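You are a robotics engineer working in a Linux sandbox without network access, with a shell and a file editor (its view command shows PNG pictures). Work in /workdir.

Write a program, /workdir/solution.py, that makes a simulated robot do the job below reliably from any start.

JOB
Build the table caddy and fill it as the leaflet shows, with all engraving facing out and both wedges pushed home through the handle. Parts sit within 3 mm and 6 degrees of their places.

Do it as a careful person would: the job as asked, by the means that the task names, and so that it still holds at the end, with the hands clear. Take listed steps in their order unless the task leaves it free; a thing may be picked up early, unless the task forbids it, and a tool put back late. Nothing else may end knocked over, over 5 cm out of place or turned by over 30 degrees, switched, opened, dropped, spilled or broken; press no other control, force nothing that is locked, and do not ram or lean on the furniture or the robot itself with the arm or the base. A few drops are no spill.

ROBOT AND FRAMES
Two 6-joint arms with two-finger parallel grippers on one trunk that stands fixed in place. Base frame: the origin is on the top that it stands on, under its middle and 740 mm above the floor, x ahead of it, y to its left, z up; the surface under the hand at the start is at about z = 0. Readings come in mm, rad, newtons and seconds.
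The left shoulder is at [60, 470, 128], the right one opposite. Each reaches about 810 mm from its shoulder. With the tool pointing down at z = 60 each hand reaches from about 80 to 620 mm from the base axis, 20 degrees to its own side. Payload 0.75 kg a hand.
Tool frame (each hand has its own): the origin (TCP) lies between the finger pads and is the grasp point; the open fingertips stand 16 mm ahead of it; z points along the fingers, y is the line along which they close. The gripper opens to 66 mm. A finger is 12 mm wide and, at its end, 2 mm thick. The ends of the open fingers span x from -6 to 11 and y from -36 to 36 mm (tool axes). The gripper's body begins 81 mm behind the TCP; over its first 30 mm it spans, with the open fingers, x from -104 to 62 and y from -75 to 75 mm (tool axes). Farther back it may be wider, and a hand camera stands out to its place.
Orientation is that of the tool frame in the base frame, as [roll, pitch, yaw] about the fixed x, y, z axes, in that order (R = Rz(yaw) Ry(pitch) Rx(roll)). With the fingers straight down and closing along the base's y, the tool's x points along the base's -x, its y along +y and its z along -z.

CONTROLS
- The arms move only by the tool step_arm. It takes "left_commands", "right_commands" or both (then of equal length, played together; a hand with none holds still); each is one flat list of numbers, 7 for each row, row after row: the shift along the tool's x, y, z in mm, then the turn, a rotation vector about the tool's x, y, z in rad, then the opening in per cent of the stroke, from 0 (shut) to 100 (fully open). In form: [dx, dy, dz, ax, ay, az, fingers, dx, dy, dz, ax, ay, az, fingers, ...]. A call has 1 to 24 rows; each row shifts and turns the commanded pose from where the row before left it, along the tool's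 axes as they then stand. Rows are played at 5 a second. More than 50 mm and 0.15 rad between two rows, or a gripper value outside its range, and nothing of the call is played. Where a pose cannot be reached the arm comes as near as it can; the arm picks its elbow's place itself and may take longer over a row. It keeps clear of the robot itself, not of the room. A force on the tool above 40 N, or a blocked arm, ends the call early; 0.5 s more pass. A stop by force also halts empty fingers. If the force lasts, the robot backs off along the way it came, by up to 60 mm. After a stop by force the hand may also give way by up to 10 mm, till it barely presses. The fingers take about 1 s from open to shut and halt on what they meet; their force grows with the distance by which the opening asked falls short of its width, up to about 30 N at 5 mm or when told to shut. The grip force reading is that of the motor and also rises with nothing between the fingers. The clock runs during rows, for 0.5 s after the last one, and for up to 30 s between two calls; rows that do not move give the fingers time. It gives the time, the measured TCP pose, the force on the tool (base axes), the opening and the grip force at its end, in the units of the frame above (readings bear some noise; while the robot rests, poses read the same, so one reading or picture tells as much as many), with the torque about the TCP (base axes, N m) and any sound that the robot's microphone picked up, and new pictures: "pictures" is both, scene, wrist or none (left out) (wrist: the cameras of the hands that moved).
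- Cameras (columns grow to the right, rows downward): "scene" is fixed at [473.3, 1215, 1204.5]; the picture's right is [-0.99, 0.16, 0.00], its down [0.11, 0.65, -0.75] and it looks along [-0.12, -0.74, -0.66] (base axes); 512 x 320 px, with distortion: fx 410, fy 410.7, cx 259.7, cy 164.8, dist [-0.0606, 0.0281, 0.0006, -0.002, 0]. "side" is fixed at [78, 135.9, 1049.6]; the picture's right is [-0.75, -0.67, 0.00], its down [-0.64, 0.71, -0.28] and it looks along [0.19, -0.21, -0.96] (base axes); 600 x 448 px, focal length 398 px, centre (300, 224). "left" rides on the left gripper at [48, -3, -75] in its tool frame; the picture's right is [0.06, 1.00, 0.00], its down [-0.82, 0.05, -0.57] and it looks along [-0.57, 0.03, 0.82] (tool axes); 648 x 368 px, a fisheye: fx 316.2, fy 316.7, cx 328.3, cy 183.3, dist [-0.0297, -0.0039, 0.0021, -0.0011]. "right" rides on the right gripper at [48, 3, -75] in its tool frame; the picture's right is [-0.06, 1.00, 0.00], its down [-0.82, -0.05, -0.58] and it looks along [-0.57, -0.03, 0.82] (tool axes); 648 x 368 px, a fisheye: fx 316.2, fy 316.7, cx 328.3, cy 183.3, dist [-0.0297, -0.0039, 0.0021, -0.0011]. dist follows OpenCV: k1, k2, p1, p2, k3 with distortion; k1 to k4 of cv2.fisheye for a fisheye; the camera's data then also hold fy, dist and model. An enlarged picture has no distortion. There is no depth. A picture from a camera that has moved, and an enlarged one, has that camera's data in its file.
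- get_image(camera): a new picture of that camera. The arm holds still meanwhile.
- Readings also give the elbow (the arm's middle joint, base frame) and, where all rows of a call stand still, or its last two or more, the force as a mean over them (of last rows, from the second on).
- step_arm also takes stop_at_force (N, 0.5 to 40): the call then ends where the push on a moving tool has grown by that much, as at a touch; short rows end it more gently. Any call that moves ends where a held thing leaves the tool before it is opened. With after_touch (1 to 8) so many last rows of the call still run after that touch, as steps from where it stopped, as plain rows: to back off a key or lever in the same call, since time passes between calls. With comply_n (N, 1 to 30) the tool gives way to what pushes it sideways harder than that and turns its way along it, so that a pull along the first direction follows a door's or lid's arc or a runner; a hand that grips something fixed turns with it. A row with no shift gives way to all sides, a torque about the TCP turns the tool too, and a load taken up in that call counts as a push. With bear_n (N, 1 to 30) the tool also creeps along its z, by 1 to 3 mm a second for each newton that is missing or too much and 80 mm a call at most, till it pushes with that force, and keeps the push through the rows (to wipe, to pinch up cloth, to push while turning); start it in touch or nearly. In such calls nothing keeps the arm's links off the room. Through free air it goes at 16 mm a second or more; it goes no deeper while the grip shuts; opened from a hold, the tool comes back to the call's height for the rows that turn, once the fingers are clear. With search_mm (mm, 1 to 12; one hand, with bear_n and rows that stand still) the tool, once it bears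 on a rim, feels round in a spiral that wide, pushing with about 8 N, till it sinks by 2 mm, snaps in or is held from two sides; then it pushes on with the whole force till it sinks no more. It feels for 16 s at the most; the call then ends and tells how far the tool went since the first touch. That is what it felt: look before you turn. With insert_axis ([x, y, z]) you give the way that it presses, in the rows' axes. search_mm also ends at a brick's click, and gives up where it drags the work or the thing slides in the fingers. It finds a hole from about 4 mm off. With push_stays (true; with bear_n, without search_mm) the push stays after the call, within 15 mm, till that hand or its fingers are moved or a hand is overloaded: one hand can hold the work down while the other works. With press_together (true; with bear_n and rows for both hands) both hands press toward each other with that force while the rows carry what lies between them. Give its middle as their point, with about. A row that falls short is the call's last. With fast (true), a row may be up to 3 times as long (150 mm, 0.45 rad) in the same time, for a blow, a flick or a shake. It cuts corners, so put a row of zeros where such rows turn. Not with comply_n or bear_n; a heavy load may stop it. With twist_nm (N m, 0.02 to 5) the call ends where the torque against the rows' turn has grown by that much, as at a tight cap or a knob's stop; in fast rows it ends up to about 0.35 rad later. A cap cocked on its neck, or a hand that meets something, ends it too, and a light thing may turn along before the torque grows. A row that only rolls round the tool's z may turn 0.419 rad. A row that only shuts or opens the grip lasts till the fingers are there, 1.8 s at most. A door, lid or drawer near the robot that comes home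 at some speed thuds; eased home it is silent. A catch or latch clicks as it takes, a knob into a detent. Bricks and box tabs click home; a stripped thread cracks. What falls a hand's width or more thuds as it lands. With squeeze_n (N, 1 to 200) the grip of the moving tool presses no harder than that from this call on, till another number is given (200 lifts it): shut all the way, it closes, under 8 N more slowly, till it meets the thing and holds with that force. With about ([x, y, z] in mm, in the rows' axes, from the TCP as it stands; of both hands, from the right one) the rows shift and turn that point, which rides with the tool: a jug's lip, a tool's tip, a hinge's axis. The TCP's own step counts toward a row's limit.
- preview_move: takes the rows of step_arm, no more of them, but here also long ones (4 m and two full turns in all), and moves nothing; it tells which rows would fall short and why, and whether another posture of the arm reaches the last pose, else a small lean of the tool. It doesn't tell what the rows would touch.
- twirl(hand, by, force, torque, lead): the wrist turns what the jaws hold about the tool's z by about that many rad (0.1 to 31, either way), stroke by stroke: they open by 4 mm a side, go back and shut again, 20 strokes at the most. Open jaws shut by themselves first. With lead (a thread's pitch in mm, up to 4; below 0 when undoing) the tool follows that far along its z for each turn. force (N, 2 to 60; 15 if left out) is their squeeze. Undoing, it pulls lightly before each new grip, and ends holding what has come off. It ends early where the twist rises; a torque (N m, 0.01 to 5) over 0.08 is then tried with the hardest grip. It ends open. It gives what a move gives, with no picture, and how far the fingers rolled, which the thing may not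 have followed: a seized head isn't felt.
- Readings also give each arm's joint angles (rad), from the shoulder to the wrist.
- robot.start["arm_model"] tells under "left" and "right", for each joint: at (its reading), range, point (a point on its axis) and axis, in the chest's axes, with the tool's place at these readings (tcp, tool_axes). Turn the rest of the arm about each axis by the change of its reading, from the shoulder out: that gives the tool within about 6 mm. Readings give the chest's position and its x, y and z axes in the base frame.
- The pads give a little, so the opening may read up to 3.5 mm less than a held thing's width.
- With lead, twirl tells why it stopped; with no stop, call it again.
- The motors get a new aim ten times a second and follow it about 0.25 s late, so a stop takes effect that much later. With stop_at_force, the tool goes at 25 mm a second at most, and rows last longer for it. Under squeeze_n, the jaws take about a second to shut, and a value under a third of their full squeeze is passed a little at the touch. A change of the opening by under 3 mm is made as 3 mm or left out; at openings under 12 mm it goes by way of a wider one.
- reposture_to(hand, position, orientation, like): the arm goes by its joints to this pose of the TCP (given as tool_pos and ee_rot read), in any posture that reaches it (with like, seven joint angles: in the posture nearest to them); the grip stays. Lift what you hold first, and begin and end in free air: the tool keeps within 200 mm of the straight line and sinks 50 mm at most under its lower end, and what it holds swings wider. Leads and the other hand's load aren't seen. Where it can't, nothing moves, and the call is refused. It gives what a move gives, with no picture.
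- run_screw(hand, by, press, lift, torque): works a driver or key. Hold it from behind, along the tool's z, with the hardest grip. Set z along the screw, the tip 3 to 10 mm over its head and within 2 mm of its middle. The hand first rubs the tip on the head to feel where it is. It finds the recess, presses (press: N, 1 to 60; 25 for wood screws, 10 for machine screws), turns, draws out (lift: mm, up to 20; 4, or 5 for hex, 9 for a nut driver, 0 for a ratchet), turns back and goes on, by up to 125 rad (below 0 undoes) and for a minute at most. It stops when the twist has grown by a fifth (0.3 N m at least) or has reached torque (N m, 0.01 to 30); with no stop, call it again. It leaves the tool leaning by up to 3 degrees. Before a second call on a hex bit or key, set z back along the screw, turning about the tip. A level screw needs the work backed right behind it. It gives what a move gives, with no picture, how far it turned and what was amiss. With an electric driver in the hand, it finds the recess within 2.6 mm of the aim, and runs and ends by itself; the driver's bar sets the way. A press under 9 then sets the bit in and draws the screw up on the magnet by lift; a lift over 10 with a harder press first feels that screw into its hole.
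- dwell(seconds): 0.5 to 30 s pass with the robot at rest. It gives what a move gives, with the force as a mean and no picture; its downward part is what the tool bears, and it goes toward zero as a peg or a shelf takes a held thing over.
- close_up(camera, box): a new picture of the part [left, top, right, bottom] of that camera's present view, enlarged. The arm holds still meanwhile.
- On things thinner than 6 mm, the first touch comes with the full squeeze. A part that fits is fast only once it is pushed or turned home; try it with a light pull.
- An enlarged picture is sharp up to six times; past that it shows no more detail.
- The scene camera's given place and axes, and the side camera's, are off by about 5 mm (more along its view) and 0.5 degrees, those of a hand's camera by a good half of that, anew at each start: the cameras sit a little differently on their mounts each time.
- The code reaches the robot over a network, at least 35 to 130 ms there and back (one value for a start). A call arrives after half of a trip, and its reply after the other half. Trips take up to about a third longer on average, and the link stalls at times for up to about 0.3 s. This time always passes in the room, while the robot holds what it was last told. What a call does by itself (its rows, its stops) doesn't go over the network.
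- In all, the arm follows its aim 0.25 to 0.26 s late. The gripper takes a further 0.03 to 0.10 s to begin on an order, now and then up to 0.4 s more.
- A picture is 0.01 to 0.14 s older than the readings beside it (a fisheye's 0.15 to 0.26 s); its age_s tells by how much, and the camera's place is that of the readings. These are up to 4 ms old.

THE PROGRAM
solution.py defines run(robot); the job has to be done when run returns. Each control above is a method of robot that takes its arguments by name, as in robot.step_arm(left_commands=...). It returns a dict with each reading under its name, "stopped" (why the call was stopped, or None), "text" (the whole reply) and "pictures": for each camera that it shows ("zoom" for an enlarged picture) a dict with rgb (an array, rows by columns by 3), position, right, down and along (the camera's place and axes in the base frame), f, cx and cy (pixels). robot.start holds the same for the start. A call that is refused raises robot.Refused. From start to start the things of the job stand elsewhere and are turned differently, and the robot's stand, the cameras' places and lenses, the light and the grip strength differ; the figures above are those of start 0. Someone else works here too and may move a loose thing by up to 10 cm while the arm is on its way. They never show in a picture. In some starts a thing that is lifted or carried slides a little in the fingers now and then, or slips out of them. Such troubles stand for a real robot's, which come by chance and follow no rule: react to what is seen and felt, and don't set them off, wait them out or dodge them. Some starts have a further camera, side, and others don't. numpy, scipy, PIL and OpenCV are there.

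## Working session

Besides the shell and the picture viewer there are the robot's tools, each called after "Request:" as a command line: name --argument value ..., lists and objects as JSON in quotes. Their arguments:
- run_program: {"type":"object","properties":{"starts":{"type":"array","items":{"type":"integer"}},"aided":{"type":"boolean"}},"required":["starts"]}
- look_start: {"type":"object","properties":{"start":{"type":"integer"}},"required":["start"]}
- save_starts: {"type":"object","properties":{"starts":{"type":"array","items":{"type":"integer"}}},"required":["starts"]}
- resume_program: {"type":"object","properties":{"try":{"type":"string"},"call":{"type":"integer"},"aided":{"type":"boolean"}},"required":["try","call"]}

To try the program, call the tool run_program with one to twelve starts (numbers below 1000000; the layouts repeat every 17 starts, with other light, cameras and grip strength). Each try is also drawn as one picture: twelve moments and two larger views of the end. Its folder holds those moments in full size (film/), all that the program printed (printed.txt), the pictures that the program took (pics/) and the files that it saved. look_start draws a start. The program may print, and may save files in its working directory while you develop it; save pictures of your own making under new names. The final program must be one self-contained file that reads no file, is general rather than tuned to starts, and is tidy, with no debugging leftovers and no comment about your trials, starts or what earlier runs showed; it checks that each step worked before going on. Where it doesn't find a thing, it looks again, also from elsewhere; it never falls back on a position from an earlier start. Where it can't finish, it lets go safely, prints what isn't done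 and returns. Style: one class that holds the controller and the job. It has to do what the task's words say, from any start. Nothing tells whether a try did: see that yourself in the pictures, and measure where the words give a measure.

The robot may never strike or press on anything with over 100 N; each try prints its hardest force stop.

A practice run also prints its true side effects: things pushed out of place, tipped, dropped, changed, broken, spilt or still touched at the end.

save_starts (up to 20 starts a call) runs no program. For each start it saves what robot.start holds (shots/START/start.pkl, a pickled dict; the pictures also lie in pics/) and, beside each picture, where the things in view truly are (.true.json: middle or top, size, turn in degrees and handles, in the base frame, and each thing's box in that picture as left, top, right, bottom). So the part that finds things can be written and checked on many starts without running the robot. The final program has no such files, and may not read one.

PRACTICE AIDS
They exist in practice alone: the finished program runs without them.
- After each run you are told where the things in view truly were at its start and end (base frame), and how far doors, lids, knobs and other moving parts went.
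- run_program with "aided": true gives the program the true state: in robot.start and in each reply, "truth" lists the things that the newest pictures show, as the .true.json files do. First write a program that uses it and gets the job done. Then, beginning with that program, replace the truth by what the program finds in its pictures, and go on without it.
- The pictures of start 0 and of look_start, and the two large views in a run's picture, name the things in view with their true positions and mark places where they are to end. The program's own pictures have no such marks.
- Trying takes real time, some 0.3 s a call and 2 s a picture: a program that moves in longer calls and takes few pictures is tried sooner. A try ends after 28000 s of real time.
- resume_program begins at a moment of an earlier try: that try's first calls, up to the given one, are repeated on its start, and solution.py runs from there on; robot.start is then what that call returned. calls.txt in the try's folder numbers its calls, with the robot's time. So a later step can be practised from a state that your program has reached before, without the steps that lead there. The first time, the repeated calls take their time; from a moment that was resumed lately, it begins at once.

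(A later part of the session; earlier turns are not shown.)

```bash
cd /workdir && cat src/d_estimate.py
```

```text
class CaddyJob:
    """The controller of both arms, and the job that it does."""

    def __init__(self, robot):
        self.robot = robot
        self.random = np.random.default_rng(0)
        self.things, self.slots = {}, {}
        self.state, self.cov = np.zeros(0), np.zeros((0, 0))
        self.read, self.anchor, self.joints, self.loads, self.mount, self.lens = {}, {}, {}, {}, {}, {}
        self.opening = {hand: STROKE for hand in HANDS}
        self.trim = {hand: np.zeros(6) for hand in HANDS}
        self.adrift, self.missing, self.scans, self.unexplored = set(), set(), [], dict(UNEXPLORED)
        for hand in HANDS:
            self.reserve(hand, [2.2 * DEG] * 6 + [0, 0.6 * DEG, 0.8 * DEG, 4 * DEG, 4 * DEG, 0])
            self.state[self.slots[hand]][6:] = np.array([0, 1, 0.6, 6, 6, 0]) * DEG
            self.reserve(hand + " play", PLAY)
        self.take(robot.start)
        self.aim = dict(self.read)
        for hand in HANDS:
            self.mount[hand] = inv(self.read[hand]) @ camera_pose(robot.start["pictures"][hand])
            self.lens[hand] = make_lens(robot.start["pictures"][hand])
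            self.put(hand + " camera", self.mount[hand], spread(3, 3, 3, 0.3, 0.3, 0.3), hand)

    # ------------------------------------------------------------ the estimate

    def reserve(self, name, doubt):
        """Gives a name its own part of the state, or starts that part afresh."""
        if name not in self.slots:
            self.slots[name] = slice(len(self.state), len(self.state) + len(doubt))
            self.state, self.cov = np.pad(self.state, (0, len(doubt))), np.pad(self.cov, (0, len(doubt)))
        part = self.slots[name]
        self.state[part] = self.cov[part] = self.cov[:, part] = 0
        self.cov[part, part] = np.diag(np.square(doubt))

    def put(self, name, T, doubt, parent=None):
        """Takes a thing to be at T in its parent's frame, give or take the doubt."""
        self.things[name] = Record(pose=T, parent=parent, shape=SHAPES.get(name))
        self.reserve(name, doubt)

    def relative(self, name, frame):
        return inv(self.where(frame)) @ self.where(name)

    def loosen(self, name, doubt, frame=None):
        """Adds to the doubt about a thing. The doubt is given in some frame, or else in its own."""
        root = np.diag(doubt) if frame is None else adjoint(inv(self.where(name)) @ frame) * doubt
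        self.cov[self.slots[name], self.slots[name]] += root @ root.T

    def unsettle(self, name, share=1.0):
        """Allows for a thing having slid without notice: in the fingers, in its slot, or on the table."""
        parent = self.things[name].parent
        if parent in HANDS:
            self.loosen(name, share * spread(4, 0.2, 5, 1.5, 4, 0.6), self.where(parent) @ shift(z=TIP - 8))
        elif parent and SHAPES[name].flat and name != "deck":
            self.loosen(name, share * spread(1, 2, 0.5, 2, 0.3, 1))
        else:
            doubt = spread(0.7, 0.7, 2, 1, 1, 0.3) if parent else spread(5, 5, 0, 0, 0, 2)
            self.loosen(name, share * doubt, shift(*self.where(name)[:3, 3]))

    def take(self, reply):
        """Notes a reply's readings."""
        self.reply = reply
        for hand in HANDS:
            R = Rotation.from_euler("xyz", reply[hand + "_ee_rot"]).as_matrix()
            self.note(hand, pose(R, reply[hand + "_tool_pos"]))

    def note(self, hand, T, least=40.0):
        """Notes a tool's reading. What the calibration leaves unexplained fades as the arm moves."""
        moved = span(self.anchor.setdefault(hand, T), T)
        if moved > least:
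            keep, part, self.anchor[hand] = min(np.exp(-moved / 200), 0.97), self.slots[hand + " play"], T
            self.state[part] *= keep
            self.cov[part] *= keep
            self.cov[:, part] *= keep
            self.loosen(hand + " play", PLAY * np.sqrt(1 - keep ** 2))
        self.read[hand], self.joints[hand] = T, arm_joints(hand, T)
        frames = arm_frames(hand, self.joints[hand])
        self.loads[hand] = joint_loads(frames, joint_twists(frames))

    def true_joints(self, hand, state=None):
        errors = (self.state if state is None else state)[self.slots[hand]]
        return self.joints[hand] + errors[:6] + errors[6:] * self.loads[hand]

    def where(self, name, state=None):
        """The pose of a thing, or of a hand's tool."""
        state = self.state if state is None else state
        if name in HANDS:
            return arm_frames(name, self.true_joints(name, state))[-1] @ screw(state[self.slots[name + " play"]])
        thing = self.things[name]
        T = thing.pose @ screw(state[self.slots[name]])
        return self.where(thing.parent, state) @ T if thing.parent else T

    def sway(self, name, state):
        """How a thing's twist about the base's origin depends on the state."""
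        if name in HANDS:
            slope, own = np.zeros((6, len(state))), name + " play"
            twists = joint_twists(arm_frames(name, self.true_joints(name, state)))
            slope[:, self.slots[name]] = np.hstack([twists, twists * self.loads[name]])
        else:
            parent, own = self.things[name].parent, name
            slope = self.sway(parent, state) if parent else np.zeros((6, len(state)))
        slope[:, self.slots[own]] = adjoint(self.where(name, state))
        return slope

    def arm(self, hand, state=None):
        """The (pose, solids) pairs of an arm, the fingers first."""
        frames = arm_frames(hand, self.true_joints(hand, state))
        return (gripper(self.where(hand, state), self.reply[hand + "_opening"])
                + [(frames[1], UPPER_ARM), (frames[2], LOWER_ARM)])

    def visible_edges(self, view, names, state):
        """For each thing, the edges that nothing hides, in the thing's own frame."""
        camera = self.where(view.hand + " camera", state)
        eye, shown = camera[:3, 3], {}
        poses = {name: self.where(name, state) for name, thing in self.things.items() if thing.shape}
        shapes = {name: self.things[name].shape for name in poses}
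        arms = [placed(*part) for part in self.arm(view.hand, state)[:2] + self.arm(OTHER[view.hand], state)]
        for name in names:
            shape, T = shapes[name], poses[name]
            edges = (plate_edges if shape.flat else round_edges)(shape, apply(inv(T), eye))
            points = apply(T, edges[0])
            local = apply(inv(camera), points)
            keep = np.flatnonzero((local[:, 2] > 20) & in_frame(view, project(view, local)))
            solids = arms + [placed(poses[n], s.solids) for n, s in shapes.items() if n != name and not s.flat]
            if len(keep):
                keep = keep[~blocked(np.vstack(solids), eye, points[keep], 1.0)]
            if len(keep) and "racks" in poses:
                beyond = points[keep] + 3 * (points[keep] - eye)
                backed = blocked(placed(poses["racks"], shapes["racks"].solids), eye, beyond, 1.0)
                keep = keep[~backed | (edges[3][keep] != FACE_ON_GROUND)]
            for other, plate_shape in shapes.items():
                if other != name and plate_shape.flat and len(keep):
                    back = inv(poses[other])
                    before, behind = plate_cuts(plate_shape, apply(back, eye), apply(back, points[keep]), 0.5)
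                    keep = keep[~(before | behind & (edges[3][keep] == FACE_ON_GROUND))]
            if len(keep) >= 8:
                shown[name] = [column[keep] for column in edges]
        return shown

    def relate(self, view, shown, state):
        """The edges in the camera's frame, and how the things' twists there depend on the state."""
        camera = view.hand + " camera"
        back, own = inv(self.where(camera, state)), self.sway(camera, state)
        points, tangents, outward, slopes = [], [], [], []
        for name, (P, T, N, _) in shown.items():
            D = back @ self.where(name, state)
            points.append(apply(D, P))
            tangents.append(T @ D[:3, :3].T)
            outward.append(N @ D[:3, :3].T)
            slopes.append(adjoint(back) @ (self.sway(name, state) - own))
        owner = np.repeat(np.arange(len(shown)), [len(P) for P in points])
        kinds = np.concatenate([edges[3] for edges in shown.values()])
        return np.vstack(points), np.vstack(tangents), np.vstack(outward), kinds, owner, np.vstack(slopes)

    def rough_fit(self, view, names):
        """The likely state whose outlines lie nearest to the picture's edges, found by sampling."""
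        shown = self.visible_edges(view, names, self.state)
        if not shown:
            return self.state
        points, tangents, outward, kinds, owner, slopes = self.relate(view, shown, self.state)
        usable = [np.flatnonzero((owner == k) & np.isin(kinds, (FACE_ON_RIM, FACE_ON_GROUND, BODY)))
                  for k in range(len(shown))]
        total = sum(map(len, usable))
        if total < 8:
            return self.state
        pick = np.concatenate([index[::min(total // 120, len(index) // 25) + 1] for index in usable])
        tints = list(dict.fromkeys(TINTS.get(name) for name in shown))
        maps = np.vstack([edge_distances(view, tint) for tint in tints])
        points, owner = points[pick], owner[pick]
        normals = edge_lines(view, points, tangents[pick], outward[pick])[1]
        sectors = np.round(np.arctan2(normals[:, 1], normals[:, 0]) * 8 / np.pi).astype(int) % 16
        sectors += 16 * np.array([tints.index(TINTS.get(name)) for name in shown])[owner]
        values, vectors = np.linalg.eigh(slopes @ self.cov @ slopes.T)
        basis = self.cov @ slopes.T @ vectors / np.sqrt(np.maximum(values, 1e-12))
        twists = (slopes @ basis).reshape(len(shown), 6, -1)[owner]
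        moves = (twists[:, :3] + np.cross(twists[:, 3:], points[:, :, None], axis=1)).astype(np.float32)
        draws = self.random.normal(size=(3000, basis.shape[1])) * np.linspace(0, 1.4, 3000)[:, None] ** 0.5
        for limit in np.array([14, 10, 7, 5, 3]) * max(1, view.focal[0] / 450):
            moved = points.astype(np.float32) + np.moveaxis(moves @ draws.T.astype(np.float32), 2, 0)
            index = np.clip(project(view, moved) + 0.5, 0, view.size - 1).astype(int)
            cost = np.minimum(maps[sectors, index[..., 1], index[..., 0]], limit).mean(1) / limit
            elite = draws[np.argsort(cost + 0.002 * np.square(draws).sum(1))[:20]]
            parents = elite[self.random.integers(0, [[6], [20], [20]], (3, 800))]
            draws = np.vstack([elite, parents[0] + 0.6 * (parents[1] - parents[2])
                               + 0.01 * limit * self.random.normal(size=parents[0].shape)])
        return self.state + basis @ elite[0]

    def fit(self, view, names, rough=False):
        """Fits outlines to a picture. Gives the new state and covariance, and the share of edges found."""
        state = self.rough_fit(view, names) if rough else self.state
        first, slack = 7 * max(1, view.focal[0] / 450), {}
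        for step, reach in enumerate((first, first * 0.7, first * 0.5, 2.5, 2.5)):
            if step % 2 == 0:
                shown = self.visible_edges(view, names, state)
                if not shown:
                    return Record(state=self.state, cov=self.cov, found=0, share={}, count={})
            points, tangents, outward, kinds, owner, slopes = self.relate(view, shown, state)
            extra = np.array([slack.get(name, np.zeros(6)) for name in shown])
            points = points + extra[owner, :3] + np.cross(extra[owner, 3:], points)
            pixels, normals, gradients = edge_lines(view, points, tangents, outward)
            offsets, clarity = seek_edges(view, pixels, normals, kinds, reach)
            rows = np.zeros((len(points), len(slopes)))
            rows[np.arange(len(points))[:, None], 6 * owner[:, None] + np.arange(6)] = np.c_[
                gradients, np.cross(points, gradients)]
            scale = np.linalg.norm(gradients, axis=1)
            trust = clarity * TRUST[kinds] / (0.3 + 0.08 * scale ** 2)
            noise = block_diag(*(sight_noise(points[owner == k].mean(0)) for k in range(len(shown))))
            link = self.cov @ slopes.T
            prior, done, misses = slopes @ link + noise, slopes @ (state - self.state) + extra.ravel(), offsets
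            for _ in range(4):
                weights = trust / (1 + (misses / (0.3 * reach + 0.1 * scale)) ** 2) ** 2
                information = rows.T @ (rows * weights[:, None])
                gain = np.linalg.inv(np.eye(len(slopes)) + information @ prior)
                pull = gain @ (rows.T @ (weights * offsets) + information @ done)
                misses = offsets - rows @ (prior @ pull - done)
            state, slack = self.state + link @ pull, dict(zip(shown, (noise @ pull).reshape(-1, 6)))
        cov = self.cov - link @ gain @ information @ link.T
        found = (clarity > 0.3) & (np.abs(misses) < 0.8 + 0.25 * scale)
        return Record(state=state, cov=(cov + cov.T) / 2, found=found.sum(),
                      share={n: np.average(found[owner == k], weights=TRUST[kinds][owner == k])
                             for k, n in enumerate(shown)},
                      count={n: len(edges[0]) for n, edges in shown.items()})

    def snap(self, hand, points=None):
        """A picture from a hand's camera: the whole of it, or enlarged around some points."""
        if points is None:
            picture = self.robot.get_image(camera=hand)["pictures"][hand]
        else:
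            whole = self.lens[hand]
            pixels = np.clip(project(whole, apply(inv(self.where(hand + " camera")), points)), 0, whole.size)
            low, high = pixels.min(0), pixels.max(0)
            half = np.clip((high - low).max() / 2 + 10, 60, whole.size[1] / 2)
            middle = np.clip((low + high) / 2, half, whole.size - half)
            box = np.r_[middle - half, middle + half].tolist()
            picture = self.robot.close_up(camera=hand, box=box)["pictures"]["zoom"]
        self.note(hand, camera_pose(picture) @ inv(self.mount[hand]), 0.4)
        self.note(OTHER[hand], self.read[OTHER[hand]], 0.4)
        return make_view(picture, hand)

    def match(self, view, names, rough=False):
        """Takes in what a picture shows of some things. Gives those that it shows, and notes those missing."""
        names = [name for name in dict.fromkeys(names) if name in self.things]
        fit = self.fit(view, names, rough)
        for name in sorted(fit.share, key=lambda name: (self.things[name].parent not in (None, *HANDS), -fit.count[name])):
            if fit.share.get(name, 1) < 0.78 and fit.count[name] > 25:
                before = self.cov.copy()
                self.unsettle(name)
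                again = self.fit(view, names, True)
                if again.share.get(name, 0) > max(fit.share[name] + 0.12, 0.6) and again.found > fit.found:
                    fit, rough = again, True
                else:
                    self.cov = before
        self.missing = {name for name, share in fit.share.items() if share < 0.45 and fit.count[name] > 60}
        while min(fit.share.values(), default=1) < 0.55:
            names.remove(min(fit.share, key=fit.share.get))
            fit = self.fit(view, names, rough)
        self.state, self.cov, self.missing = fit.state, fit.cov, self.missing - set(fit.share)
        return set(fit.share)

    def outline(self, *names):
        """Points all round some things."""
        return np.vstack([apply(self.where(name), s.points) for name in names for s in SHAPES[name].solids])
```

```bash
cd /workdir && cat src/e_motion.py
```

```text
    # ------------------------------------------------------------ planning

    def motor_joints(self, hand, q):
        """The readings at which the joints truly stand at q."""
        frames, errors = arm_frames(hand, q), self.state[self.slots[hand]]
        return q - errors[:6] - errors[6:] * joint_loads(frames, joint_twists(frames))

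    def reach(self, hand, T):
        """The joint angles for a tool pose, or None where it is out of reach."""
        q = arm_joints(hand, T)
        motor = q - self.state[self.slots[hand]][:6]
        return q if q[2] > JOINT_LOW[2] and (motor > JOINT_LOW).all() and (motor < JOINT_HIGH).all() else None

    def carried(self, by):
        """The things that go along with a hand or with another thing."""
        own = [name for name, thing in self.things.items() if thing.shape and thing.parent == by]
        return own + [name for other in own for name in self.carried(other)]

    def scene(self, ignore):
        """The (pose, solids) pairs of all that stands on the table."""
        return STAND + [(self.where(name), thing.shape.solids)
                        for name, thing in self.things.items() if thing.shape and name not in ignore]

    def obstacles(self, hand, ignore=(), other_arm=True):
        """Everything that this arm must keep off."""
        scene = gather(TABLE + self.scene([*ignore, *self.carried(hand)])
                       + [(np.eye(4), [zone]) for zone in self.unexplored.values()])
        if other_arm:
            scene.planes = np.vstack([scene.planes, gather(self.arm(OTHER[hand])).planes - [0, 0, 0, ARM_MARGIN]])
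        return scene

    def body(self, hand, opening=None):
        """The gripper in the tool's frame: with what it holds, or else empty at some opening."""
        if opening is not None:
            return gather(gripper(np.eye(4), opening))
        return gather(gripper(np.eye(4), self.reply[hand + "_opening"])
                      + [(self.relative(name, hand), SHAPES[name].solids) for name in self.carried(hand)])

    def clearance(self, hand, q, body, scene):
        frames = arm_frames(hand, q)
        cloud = np.vstack([apply(frames[6], body.points), apply(frames[1], UPPER_ARM[0].points),
                           apply(frames[2], LOWER_ARM[0].points)])
        around = apply(inv(frames[6]), scene.points)
        around = around[((around > body.points.min(0) - 30) & (around < body.points.max(0) + 30)).all(1)]
        return min(distances(scene.planes, cloud).min(), distances(body.planes, around).min(initial=np.inf))

    def room_at(self, hand, T, body, scene):
        q = self.reach(hand, T)
        return -np.inf if q is None else self.clearance(hand, q, body, scene)

    def raised(self, hand, T, rise):
        """Joint angles for a pose higher up, drawn in towards the shoulder as far as that takes."""
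        inward = unit((SHOULDER[hand] - T[:3, 3]) * [1, 1, 0])
        for draw in (0, 25, 50, 90, 140):
            q = self.reach(hand, shift(*(inward * draw + [0, 0, rise])) @ T)
            if q is not None:
                return q
        return None

    def route(self, hand, goal, margin=MARGIN):
        """Joint angles along a free way to a tool pose, or None."""
        here, start, end = self.where(hand), self.true_joints(hand), self.reach(hand, goal)
        body, scene = self.body(hand), self.obstacles(hand)
        if end is None or self.clearance(hand, end, body, scene) < 0:
            return None
        ends = [(q, self.clearance(hand, q, body, scene) - 2) for q in (start, end)]

        def free(q):
            need = min(margin, *(room + 0.15 * np.abs((q - other) * LEVERS).max() for other, room in ends))
            return self.clearance(hand, q, body, scene) >= need

        def between(a, b):
            return np.linspace(a, b, int(np.abs((b - a) * LEVERS).max() / 12) + 2)[1:]

        def passable(a, b):
            steps = between(a, b)
            return all(free(q) for k in (3, 1, 4, 2, 0) for q in steps[k::5])

        if passable(start, end):
            return [start, *between(start, end)]
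        nodes = [self.raised(hand, T, rise) for T in (here, goal) for rise in (30, 60, 110, 180)]
        nodes += [self.reach(hand, T @ shift(z=-back)) for T in (here, goal) for back in (30, 70, 130)]
        nodes = [q for q in nodes + [self.reach(hand, PARKED[hand]), (start + end) / 2] if q is not None]
        for a, b in self.random.integers(len(nodes), size=(70, 2)):
            q = (nodes[a] + nodes[b]) / 2 + self.random.normal(size=6) * [0.25, 0.2, 0.2, 0.2, 0.2, 0.4]
            nodes.append(np.clip(q, JOINT_LOW + 0.1, JOINT_HIGH - 0.1))
        nodes = np.array([start, end] + list(filter(free, nodes)))
        lengths, sound = np.linalg.norm((nodes[:, None] - nodes) * LEVERS, axis=2) + 30, set()
        for _ in range(400):
            before, chain = dijkstra(lengths, indices=1, return_predecessors=True)[1], [0]
            if before[0] < 0:
                return None
            while chain[-1] != 1:
                chain.append(before[chain[-1]])
            for a, b in zip(chain, chain[1:]):
                if (a, b) not in sound and not passable(nodes[a], nodes[b]):
                    lengths[a, b] = lengths[b, a] = np.inf
                    break
                sound.add((a, b))
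            else:
                return [start] + [q for a, b in zip(chain, chain[1:]) for q in between(nodes[a], nodes[b])]
        return None

    # ------------------------------------------------------------ moving

    def command(self, hand, T):
        """The pose to command for the tool to be truly at T."""
        q = arm_joints(hand, T @ inv(screw(self.state[self.slots[hand + " play"]])))
        return arm_frames(hand, self.motor_joints(hand, q))[-1]

    def play(self, hand, aims, rest=0, **options):
        """Commands poses one after the other, then rests for some rows."""
        rows, last = [], self.aim[hand]
        for aim in aims:
            step = gap(last, aim)
            count = int(max(np.linalg.norm(step[:3]) / 48, np.linalg.norm(step[3:]) / 0.145)) + 1
            rows += [blend(last, aim, (k + 1) / count) for k in range(count)]
            last = aim
        rows += [last] * rest
        for k in range(0, len(rows), 24):
            numbers = []
            for aim in rows[k:k + 24]:
                step = gap(self.aim[hand], aim)
                step = np.r_[step[:3].round(1), step[3:].round(4)]
                numbers += [*step.tolist(), float(100 * self.opening[hand] / STROKE)]
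                self.aim[hand] = self.aim[hand] @ pose(rot(step[3:]), step[:3])
            self.take(self.robot.step_arm(**{hand + "_commands": numbers}, **options))
            if "short" in self.reply["text"]:
                self.adrift.add(hand)
            if self.reply["stopped"] or span(self.aim[hand], self.read[hand]) > 60:
                self.aim[hand] = self.read[hand]
                self.adrift.add(hand)
                raise RuntimeError(f"the {hand} arm was stopped: {self.reply['stopped']}")

    def realign(self, hand):
        """Rows go on from the robot's own aim, which a stop or a release may shift. This sets it anew."""
        T = self.aim[hand]
        try:
            self.take(self.robot.reposture_to(
                hand=hand, position=T[:3, 3].tolist(), like=list(self.reply[hand + "_joint angles"]),
                orientation=Rotation.from_matrix(T[:3, :3]).as_euler("xyz").tolist()))
            self.adrift.discard(hand)
        except self.robot.Refused:
            self.adrift.add(hand)

    def travel(self, hand, goal, rest=2, path=None):
        """Moves the tool to a pose through free air."""
        for margin in (MARGIN, MARGIN / 2, MARGIN / 2, MARGIN / 3):
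            path = path or self.route(hand, goal, margin)
        if path is None:
            raise RuntimeError(f"no free way for the {hand} arm")
        if hand in self.adrift:
            self.realign(hand)
        self.trim[hand] = np.zeros(6)
        poses = [arm_frames(hand, q)[-1] for q in path]
        steps = [gap(A, B) for A, B in zip(poses, poses[1:])]
        times = np.cumsum([0] + [max(np.linalg.norm(s[:3]) / 40, np.linalg.norm(s[3:]) / 0.13) for s in steps])
        count = int(times[-1] * 1.15) + 2
        phase = np.arange(1, count + 1) / count
        moments = (phase - 0.1 * np.sin(2 * np.pi * phase)) * times[-1]
        joints = np.array([np.interp(moments, times, column) for column in np.transpose(path)]).T
        self.play(hand, [self.command(hand, arm_frames(hand, q)[-1]) for q in joints], rest)
        if hand in self.adrift or span(self.aim[hand], self.read[hand]) > 25:
            self.realign(hand)
        self.open_wide(hand)

    def open_wide(self, hand):
        """Takes empty fingers out of the camera's view, if they have the room."""
        if self.opening[hand] < STROKE and not self.carried(hand) and self.clearance(
                hand, self.true_joints(hand), self.body(hand, STROKE), self.obstacles(hand)) > 8:
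            self.grip(hand, STROKE, 3, squeeze_n=200)

    def park(self, hand):
        if span(self.where(hand), PARKED[hand]) > 60:
            self.travel(hand, PARKED[hand], 0)

    def trimmed(self, hand, T):
        """The joint angles to command so that the tool, held back by friction, comes to rest at T."""
        return arm_joints(hand, self.command(hand, T)) + self.trim[hand]

    def slide(self, hand, goal, pace=10.0, rest=0, **options):
        """Moves the tool straight to a pose."""
        start, end = self.aim[hand], arm_frames(hand, self.trimmed(hand, goal))[-1]
        count = int(span(start, end) / pace) + 1
        self.play(hand, [blend(start, end, (k + 1) / count) for k in range(count)], rest, **options)

    def ease(self, hand, goal, strain=7.0):
        """Moves the tool to a pose bit by bit, and gives up where it is held back by more than the strain."""
        start, end = self.aim[hand], arm_frames(hand, self.trimmed(hand, goal))[-1]
        way, count = unit((end - start)[:3, 3]), int(span(start, end) / 7) + 1
        strain += (end - self.command(hand, goal))[:3, 3] @ way
        for k in range(count):
            self.play(hand, [blend(start, end, (k + share) / count) for share in (0.5, 1)], k == count - 1)
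            if (self.aim[hand] - self.read[hand])[:3, 3] @ way > strain:
                return False
        return True

    def run_in(self, hand, goal, back):
        """Backs off and comes in again. Every joint comes from afar, so its friction acts the same each time."""
        start = arm_joints(hand, shift(*back) @ goal) - arm_joints(hand, goal)
        start = np.where(np.abs(start) > np.abs(RUN_UP) / 2, np.sign(start), np.sign(RUN_UP)) * np.maximum(
            np.abs(start), np.abs(RUN_UP))
        start[1] = min(start[1], RUN_UP[1])
        q = self.trimmed(hand, goal)
        self.play(hand, [arm_frames(hand, q + start * share)[-1]
                         for share in (0.35, 0.7, 1, 1, 0.8, 0.6, 0.4, 0.2, 0)], 2)

    def miss(self, hand, goal, back, points):
        """How far points of the tool's frame lie from where they should. Along the way back it counts less."""
        errors = apply(self.where(hand), points) - apply(goal, points)
        along = errors @ unit(back)
        return max(np.linalg.norm(errors - np.outer(along, unit(back)), axis=1).max(), np.abs(along).max() / 3)

    def settle(self, hand, goal, back, points, tolerance, runs=5):
        """Runs in to a pose again and again, each time aiming off by what the run before missed."""
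        for run in range(runs):
            tried = self.trim[hand].any()
            target = goal if tried else shift(*10 * unit(back)) @ goal
            self.run_in(hand, target, back)
            miss = self.miss(hand, target, back, points)
            if tried and miss < tolerance * (1 + 0.1 * run):
                break
            self.correct(hand, target, 0.4 if tried and miss < 3 else 1)

    def correct(self, hand, goal, share):
        """Aims off by a share of what the tool now misses."""
        error = arm_joints(hand, goal) - arm_joints(hand, self.where(hand))
        self.trim[hand] = np.clip(self.trim[hand] + share * error, -3 * DEG, 3 * DEG)

    def dipped(self, hand, T, point, depth):
        """A tool pose after the shoulder alone has lowered a point of the tool's frame."""
        q = arm_joints(hand, T)
        q[1] += depth / np.linalg.norm((apply(T, point) - SHOULDER[hand])[:2])
        return arm_frames(hand, q)[-1] @ inv(arm_frames(hand, arm_joints(hand, T))[-1]) @ T

    def grip(self, hand, opening, rows=3, **options):
        self.opening[hand] = opening
        self.play(hand, [], rows, **options)

    # ------------------------------------------------------------ looking

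    def viewpoint(self, hand, target, bearing, tilt, distance, roll):
        """The tool pose from which the hand's camera has a point ahead of the fingers."""
        sight = pose(None, target) @ turn("z", bearing) @ turn("y", -tilt) @ turn("z", roll) @ DOWN
        return sight @ shift(z=-distance) @ turn("y", 20) @ shift(*-self.mount[hand][:3, 3])

    def watch(self, hand, points, bearing, tilt, distance, roll=0.0, ignore=()):
        """Brings a hand's camera to where it has a clear view of some points, near the view asked for."""
        target, wish = (points.min(0) + points.max(0)) / 2, np.array([bearing, tilt, distance, roll])
        body, scene = self.body(hand), self.obstacles(hand)
        screens = gather(self.scene([*ignore, *self.carried(hand)]) + self.arm(OTHER[hand])).planes
        sparse, choices = points[::len(points) // 40 + 1], []
        for k in range(160):
            change = self.random.normal(size=4) * k / 80
            T = self.viewpoint(hand, target, *(wish + change * [25, 12, 40, 35]))
            if self.room_at(hand, T, body, scene) > MARGIN:
                hidden = blocked(screens, apply(T, self.mount[hand][:3, 3]), sparse, -1.0).mean()
                choices.append((np.linalg.norm(change) + 6 * hidden, k, T))
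            if choices and min(choices)[0] < k / 60:
                break
        for _, _, T in sorted(choices)[:3]:
            path = self.route(hand, T)
            if path:
                self.travel(hand, T, 3, path)
                return True
        return False

    def look(self, hand, names, points=None, rough=False):
        return self.match(self.snap(hand, points), names, rough)
```

```bash
cd /workdir && cat src/f_handling.py
```

```text
    # ------------------------------------------------------------ handling

    def near(self, name):
        """A thing, and the flat parts around it whose edges help to place it."""
        middle = self.where(name)[:3, 3]
        return [name] + [other for other, thing in self.things.items() if thing.shape and thing.shape.flat
                         and np.linalg.norm(self.where(other)[:3, 3] - middle) < 200]

    def choose_grasp(self, hand, name, goal, ignore=()):
        """The grasp, and the twin turn of the thing at its goal, that leave the most room at both ends."""
        how, here = HANDLING[name], self.where(name)
        scene, known = self.obstacles(hand, [name, *ignore], False), {}
        wide, *bodies = [self.body(hand, opening) for opening in (STROKE, how.opening, how.width + 10)]

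        def room(T, end):
            key = (end, *T.round(1).ravel())
            if key not in known:
                rise = 25 + how.gates[0].level if end and how.gates else 38
                known[key] = 12
                for body, way in [(bodies[end], shift(z=rise * share) @ T) for share in (0, 1, 0.5)] + [
                        (bodies[end] if end else wide, T @ shift(z=-how.clear - 25))]:
                    if known[key] > 2:
                        known[key] = min(known[key], self.room_at(hand, way, body, scene))
                known[key] -= 0.1 * arm_joints(hand, T)[5] ** 2
            return known[key]

        best = (-np.inf, None, None)
        for cost, grasp in sorted(how.grasps, key=lambda pair: pair[0]):
            first = room(here @ grasp, 0) if 12 - cost > best[0] else -np.inf
            for twin in how.twins if first > 2 else ():
                last = room(goal @ inv(twin) @ grasp, 1)
                score = 0.9 * min(first, last) + 0.1 * max(first, last) - cost if last > 2 else -np.inf
                if score > best[0]:
                    best = (score, grasp, twin)
        return best

    def close_on(self, hand, name, grasp):
        """Comes to a thing along the fingers, looking on the way, and shuts them on it."""
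        how = HANDLING[name]
        tolerance = min(0.15 * (how.opening - how.width), 1.5)

        def look():
            self.unsettle(name, 0.1)
            self.look(hand, self.near(name), self.outline(name), True)
            if name in self.missing:
                raise RuntimeError(f"the {name} isn't where it was")

        def hover():
            goal = self.where(name) @ grasp
            return goal @ shift(z=-how.clear), -16 * goal[:3, 2], [(0, 0, TIP)]

        self.travel(hand, self.where(name) @ grasp @ shift(z=-how.clear - 25), 3)
        look()
        self.grip(hand, how.opening)
        for _ in range(3):
            self.settle(hand, *hover(), tolerance)
            look()
            if self.miss(hand, *hover()) < 1.5 * tolerance:
                break
        self.slide(hand, self.where(name) @ grasp, 8, 1)
        self.grip(hand, 0, squeeze_n=how.squeeze)
        if not self.holds(hand, name):
            self.let_go(hand, name)
            raise RuntimeError(f"the fingers missed the {name}")

    def holds(self, hand, name):
        return -4 < self.reply[hand + "_opening"] - HANDLING[name].width < 2.5

    def let_go(self, hand, name):
        """Opens the fingers and draws them back."""
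        how = HANDLING[name]
        self.grip(hand, min(how.opening, how.width + 10))
        self.adrift.add(hand)
        self.play(hand, [self.aim[hand] @ shift(z=-share * (how.clear + 25)) for share in np.arange(1, 7) / 6])
        self.open_wide(hand)

    def pick(self, name, grasp, twin):
        """Takes a thing out of its rest."""
        how = HANDLING[name]
        hand, fitted = how.hand, self.things[name].parent == "base"
        self.park(OTHER[hand])
        self.close_on(hand, name, grasp)
        out = self.seat(name)[:3, :3] @ how.back * (how.gates[0].level + 20) if fitted else 38 * Z
        off = gap(self.where(name) @ grasp, self.where(hand)) * [1, 0, 1, 0, 1, 0]
        self.put(name, inv(grasp @ screw(off)) @ twin, np.zeros(6), hand)
        self.loosen(name, spread(0.3, 0.4, 0.3, 0.7, 0.3, 0.7), self.where(hand) @ shift(z=TIP - 5))
        self.unsettle(name, 0.5)
        self.slide(hand, shift(*out) @ self.where(hand), 8)

    def tool_for(self, name, T):
        """The tool pose that puts a held thing at T."""
        return T @ inv(self.relative(name, self.things[name].parent))

    def seat(self, name):
        """Where a part belongs, going by the part that guides it in."""
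        host = HANDLING[name].host
        return self.where(host) @ inv(ON_BASE[host]) @ ON_BASE[name]

    def offset(self, name, T):
        """How far a thing's feet lie from where they would with the thing at T."""
        return apply(self.where(name), HANDLING[name].feet) - apply(T, HANDLING[name].feet)

    def focus(self, name):
        return np.vstack([apply(self.where("base"), corners(-106, 106, -66, 66, 0, WALL)), self.outline(name)])

    def observe(self, hand, name, rough=False):
        """Looks at a part and the caddy together. Tells whether the picture shows both."""
        for loose in (name, "base"):
            self.unsettle(loose, 0.05)
        if self.things[name].parent == OTHER[hand]:
            self.look(OTHER[hand], self.near("base") + [name], self.focus(name), rough)
        seen = self.look(hand, self.near("base") + [name], self.focus(name), rough)
        return name in seen and len(seen) > 1

    def inspect(self, hand, name):
        """Looks at a part and the caddy from the views that suit it."""
        seen = False
        for bearing, tilt in HANDLING[name].views:
            points = np.vstack([apply(T, HANDLING[name].feet) for T in (self.where(name), self.seat(name))])
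            points = np.vstack([points + step for step in corners(-15, 15, -15, 15, 10, 25)])
            if self.watch(hand, points, bearing, tilt, 320, ignore=[name, "base"]):
                seen |= self.observe(hand, name, not seen)
        return seen

    def enter(self, name, seat, gate, side, aside, look):
        """Gets a held thing into an opening, with the corner on one side leading.

        A tab has next to no play along its slot. So the plate is tilted till one corner leads, that corner is
        dipped in, and the plate is slid to the slot's end, where it drops.
        """
        hand, how = self.things[name].parent, HANDLING[name]
        low = gate.corner * [side, 1, 1]
        lean = shift(-side * gate.inset) @ shift(*low) @ turn("z", -side * gate.tilt) @ shift(*-low)
        onward, up, across = (seat(0)[:3, :3] @ axis for axis in (side * X, how.back, Z))

        def advanced(T, depth):
            if up[2] < 0.9:
                return shift(*-depth * up) @ T
            return self.dipped(hand, T, apply(self.relative(name, hand), low), depth)

        def hover():
            entry = self.tool_for(name, shift(*0.3 * aside) @ seat(gate.level - 1) @ lean)
            above = advanced(entry, -4)
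            foot, points = (apply(self.relative(name, hand), p) for p in (low, how.feet))
            return above, 18 * unit(apply(above, foot) - apply(entry, foot)) + 7 * aside, points

        def lead(axis):
            return (apply(self.where(name), low) - apply(seat(gate.level), low)) @ axis

        def dip(depth):
            self.play(hand, [advanced(self.aim[hand], depth * share) for share in (0.4, 0.7, 1)], 1)

        for _ in range(3):
            self.settle(hand, *hover(), 0.65, 6)
            look()
            if self.miss(hand, *hover()) < 0.85:
                break
        for _ in range(3):
            if lead(up) + gate.depth > 0.6:
                dip(lead(up) + gate.depth)
        for _ in range(6):
            if gate.tilt and side and lead(up) > -gate.drop and lead(onward) < gate.play:
                step = 3 * onward - np.clip(0.7 * lead(across), -1.5, 1.5) * across
                self.play(hand, [shift(*step * share) @ self.aim[hand] for share in (0.5, 1)])
        if lead(up) > -gate.drop:
            dip(5)
        look(True)
        return lead(up) < -np.clip(gate.depth + 0.4, 1.8, 3)

    def short_of(self, name, T):
        """How much further in a thing has to go to be at T."""
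        return (self.offset(name, T) @ T[:3, :3] @ HANDLING[name].back).max()

    def sink(self, name, seat, level, look):
        """Moves on a thing that has entered its opening, and tells whether it got to a level."""
        for push in (1, 3):
            free = self.ease(self.things[name].parent, self.tool_for(name, seat(level - push)))
            look(True)
            if not free or self.short_of(name, seat(level)) < (2.5 if level else 1.5):
                break
        return (self.short_of(name, seat(level)) < (4 if level else 3)
                and np.abs(self.offset(name, seat(level))).max() < 7)

    def lower(self, name, place, gates, aside, look, stray=0.0):
        """Brings a held thing through its openings to its place, and tells whether it got there."""
        hand, back = self.things[name].parent, HANDLING[name].back

        def seat(level):
            return place() @ shift(*level * back)

        def passes(gate, side, end):
            off = shift(*np.cross(back, self.random.normal(size=3)) * stray)
            levels = [gate.level - 6] * (gate.level > end + 12) + [end]
            return (self.enter(name, lambda level: seat(level) @ off, gate, side, aside, look)
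                    and all(self.sink(name, seat, level, look) for level in levels))

        inner = 1 if place()[:3, 0] @ (SHOULDER[hand] - place()[:3, 3]) > 0 else -1
        return all(any(passes(gate, inner * side, end) for side in gate.sides)
                   for gate, end in zip(gates, [below.level + 8 for below in gates[1:]] + [0]))

    def set_in(self, name):
        """Puts a held part into the caddy. If it won't go, it is drawn out, seen afresh, and aimed a little off."""
        hand, how = self.things[name].parent, HANDLING[name]
        aside = self.seat(name)[:3, :3] @ how.aside

        def look(touched=False):
            for loose in (name, "base") if touched else ():
                self.unsettle(loose, 0.35)
            self.observe(OTHER[hand], name, touched)

        def above():
            start = shift(*15 * aside * (how.gates[0].level < WALL)) @ self.seat(name)
            return self.tool_for(name, start @ shift(*(how.gates[0].level + 25) * how.back))

        self.travel(hand, above())
        for stray in (0, 0.4, 0.8):
            if not self.inspect(OTHER[hand], name):
                raise RuntimeError(f"the {name} isn't seen over the caddy")
            if self.lower(name, lambda: self.seat(name), how.gates, aside, look, stray):
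                return self.leave(name, "base")
            self.slide(hand, above(), 6)
            self.unsettle(name, 0.5)
            self.unsettle("base", 0.5)
        raise RuntimeError(f"the {name} doesn't go in")

    def leave(self, name, parent):
        """Lets go of a thing where it now rests."""
        hand = self.things[name].parent
        T = self.relative(name, parent) if parent else self.where(name)
        self.put(name, T, np.zeros(6), parent)
        self.unsettle(name)
        self.let_go(hand, name)

    def set_down(self, name, T, parent=None):
        """Stands a held thing on the table or in a rack, at a pose in that frame."""
        hand = self.things[name].parent

        def place():
            return self.where(parent) @ T if parent else T

        self.travel(hand, self.tool_for(name, shift(z=40) @ place()))
        self.unsettle(name, 0.5)
        self.look(hand, self.near(name), self.outline(name), True)
        if not self.lower(name, place, [gate(16)], np.zeros(3), lambda *_: None):
            raise RuntimeError(f"the {name} can't be set down")
        self.let_go(hand, name)
        self.put(name, T, spread(2, 0.5, 0.6, 1.5, 0.3, 0.3) if parent else spread(2, 2, 0.3, 0.1, 0.1, 0), parent)
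```

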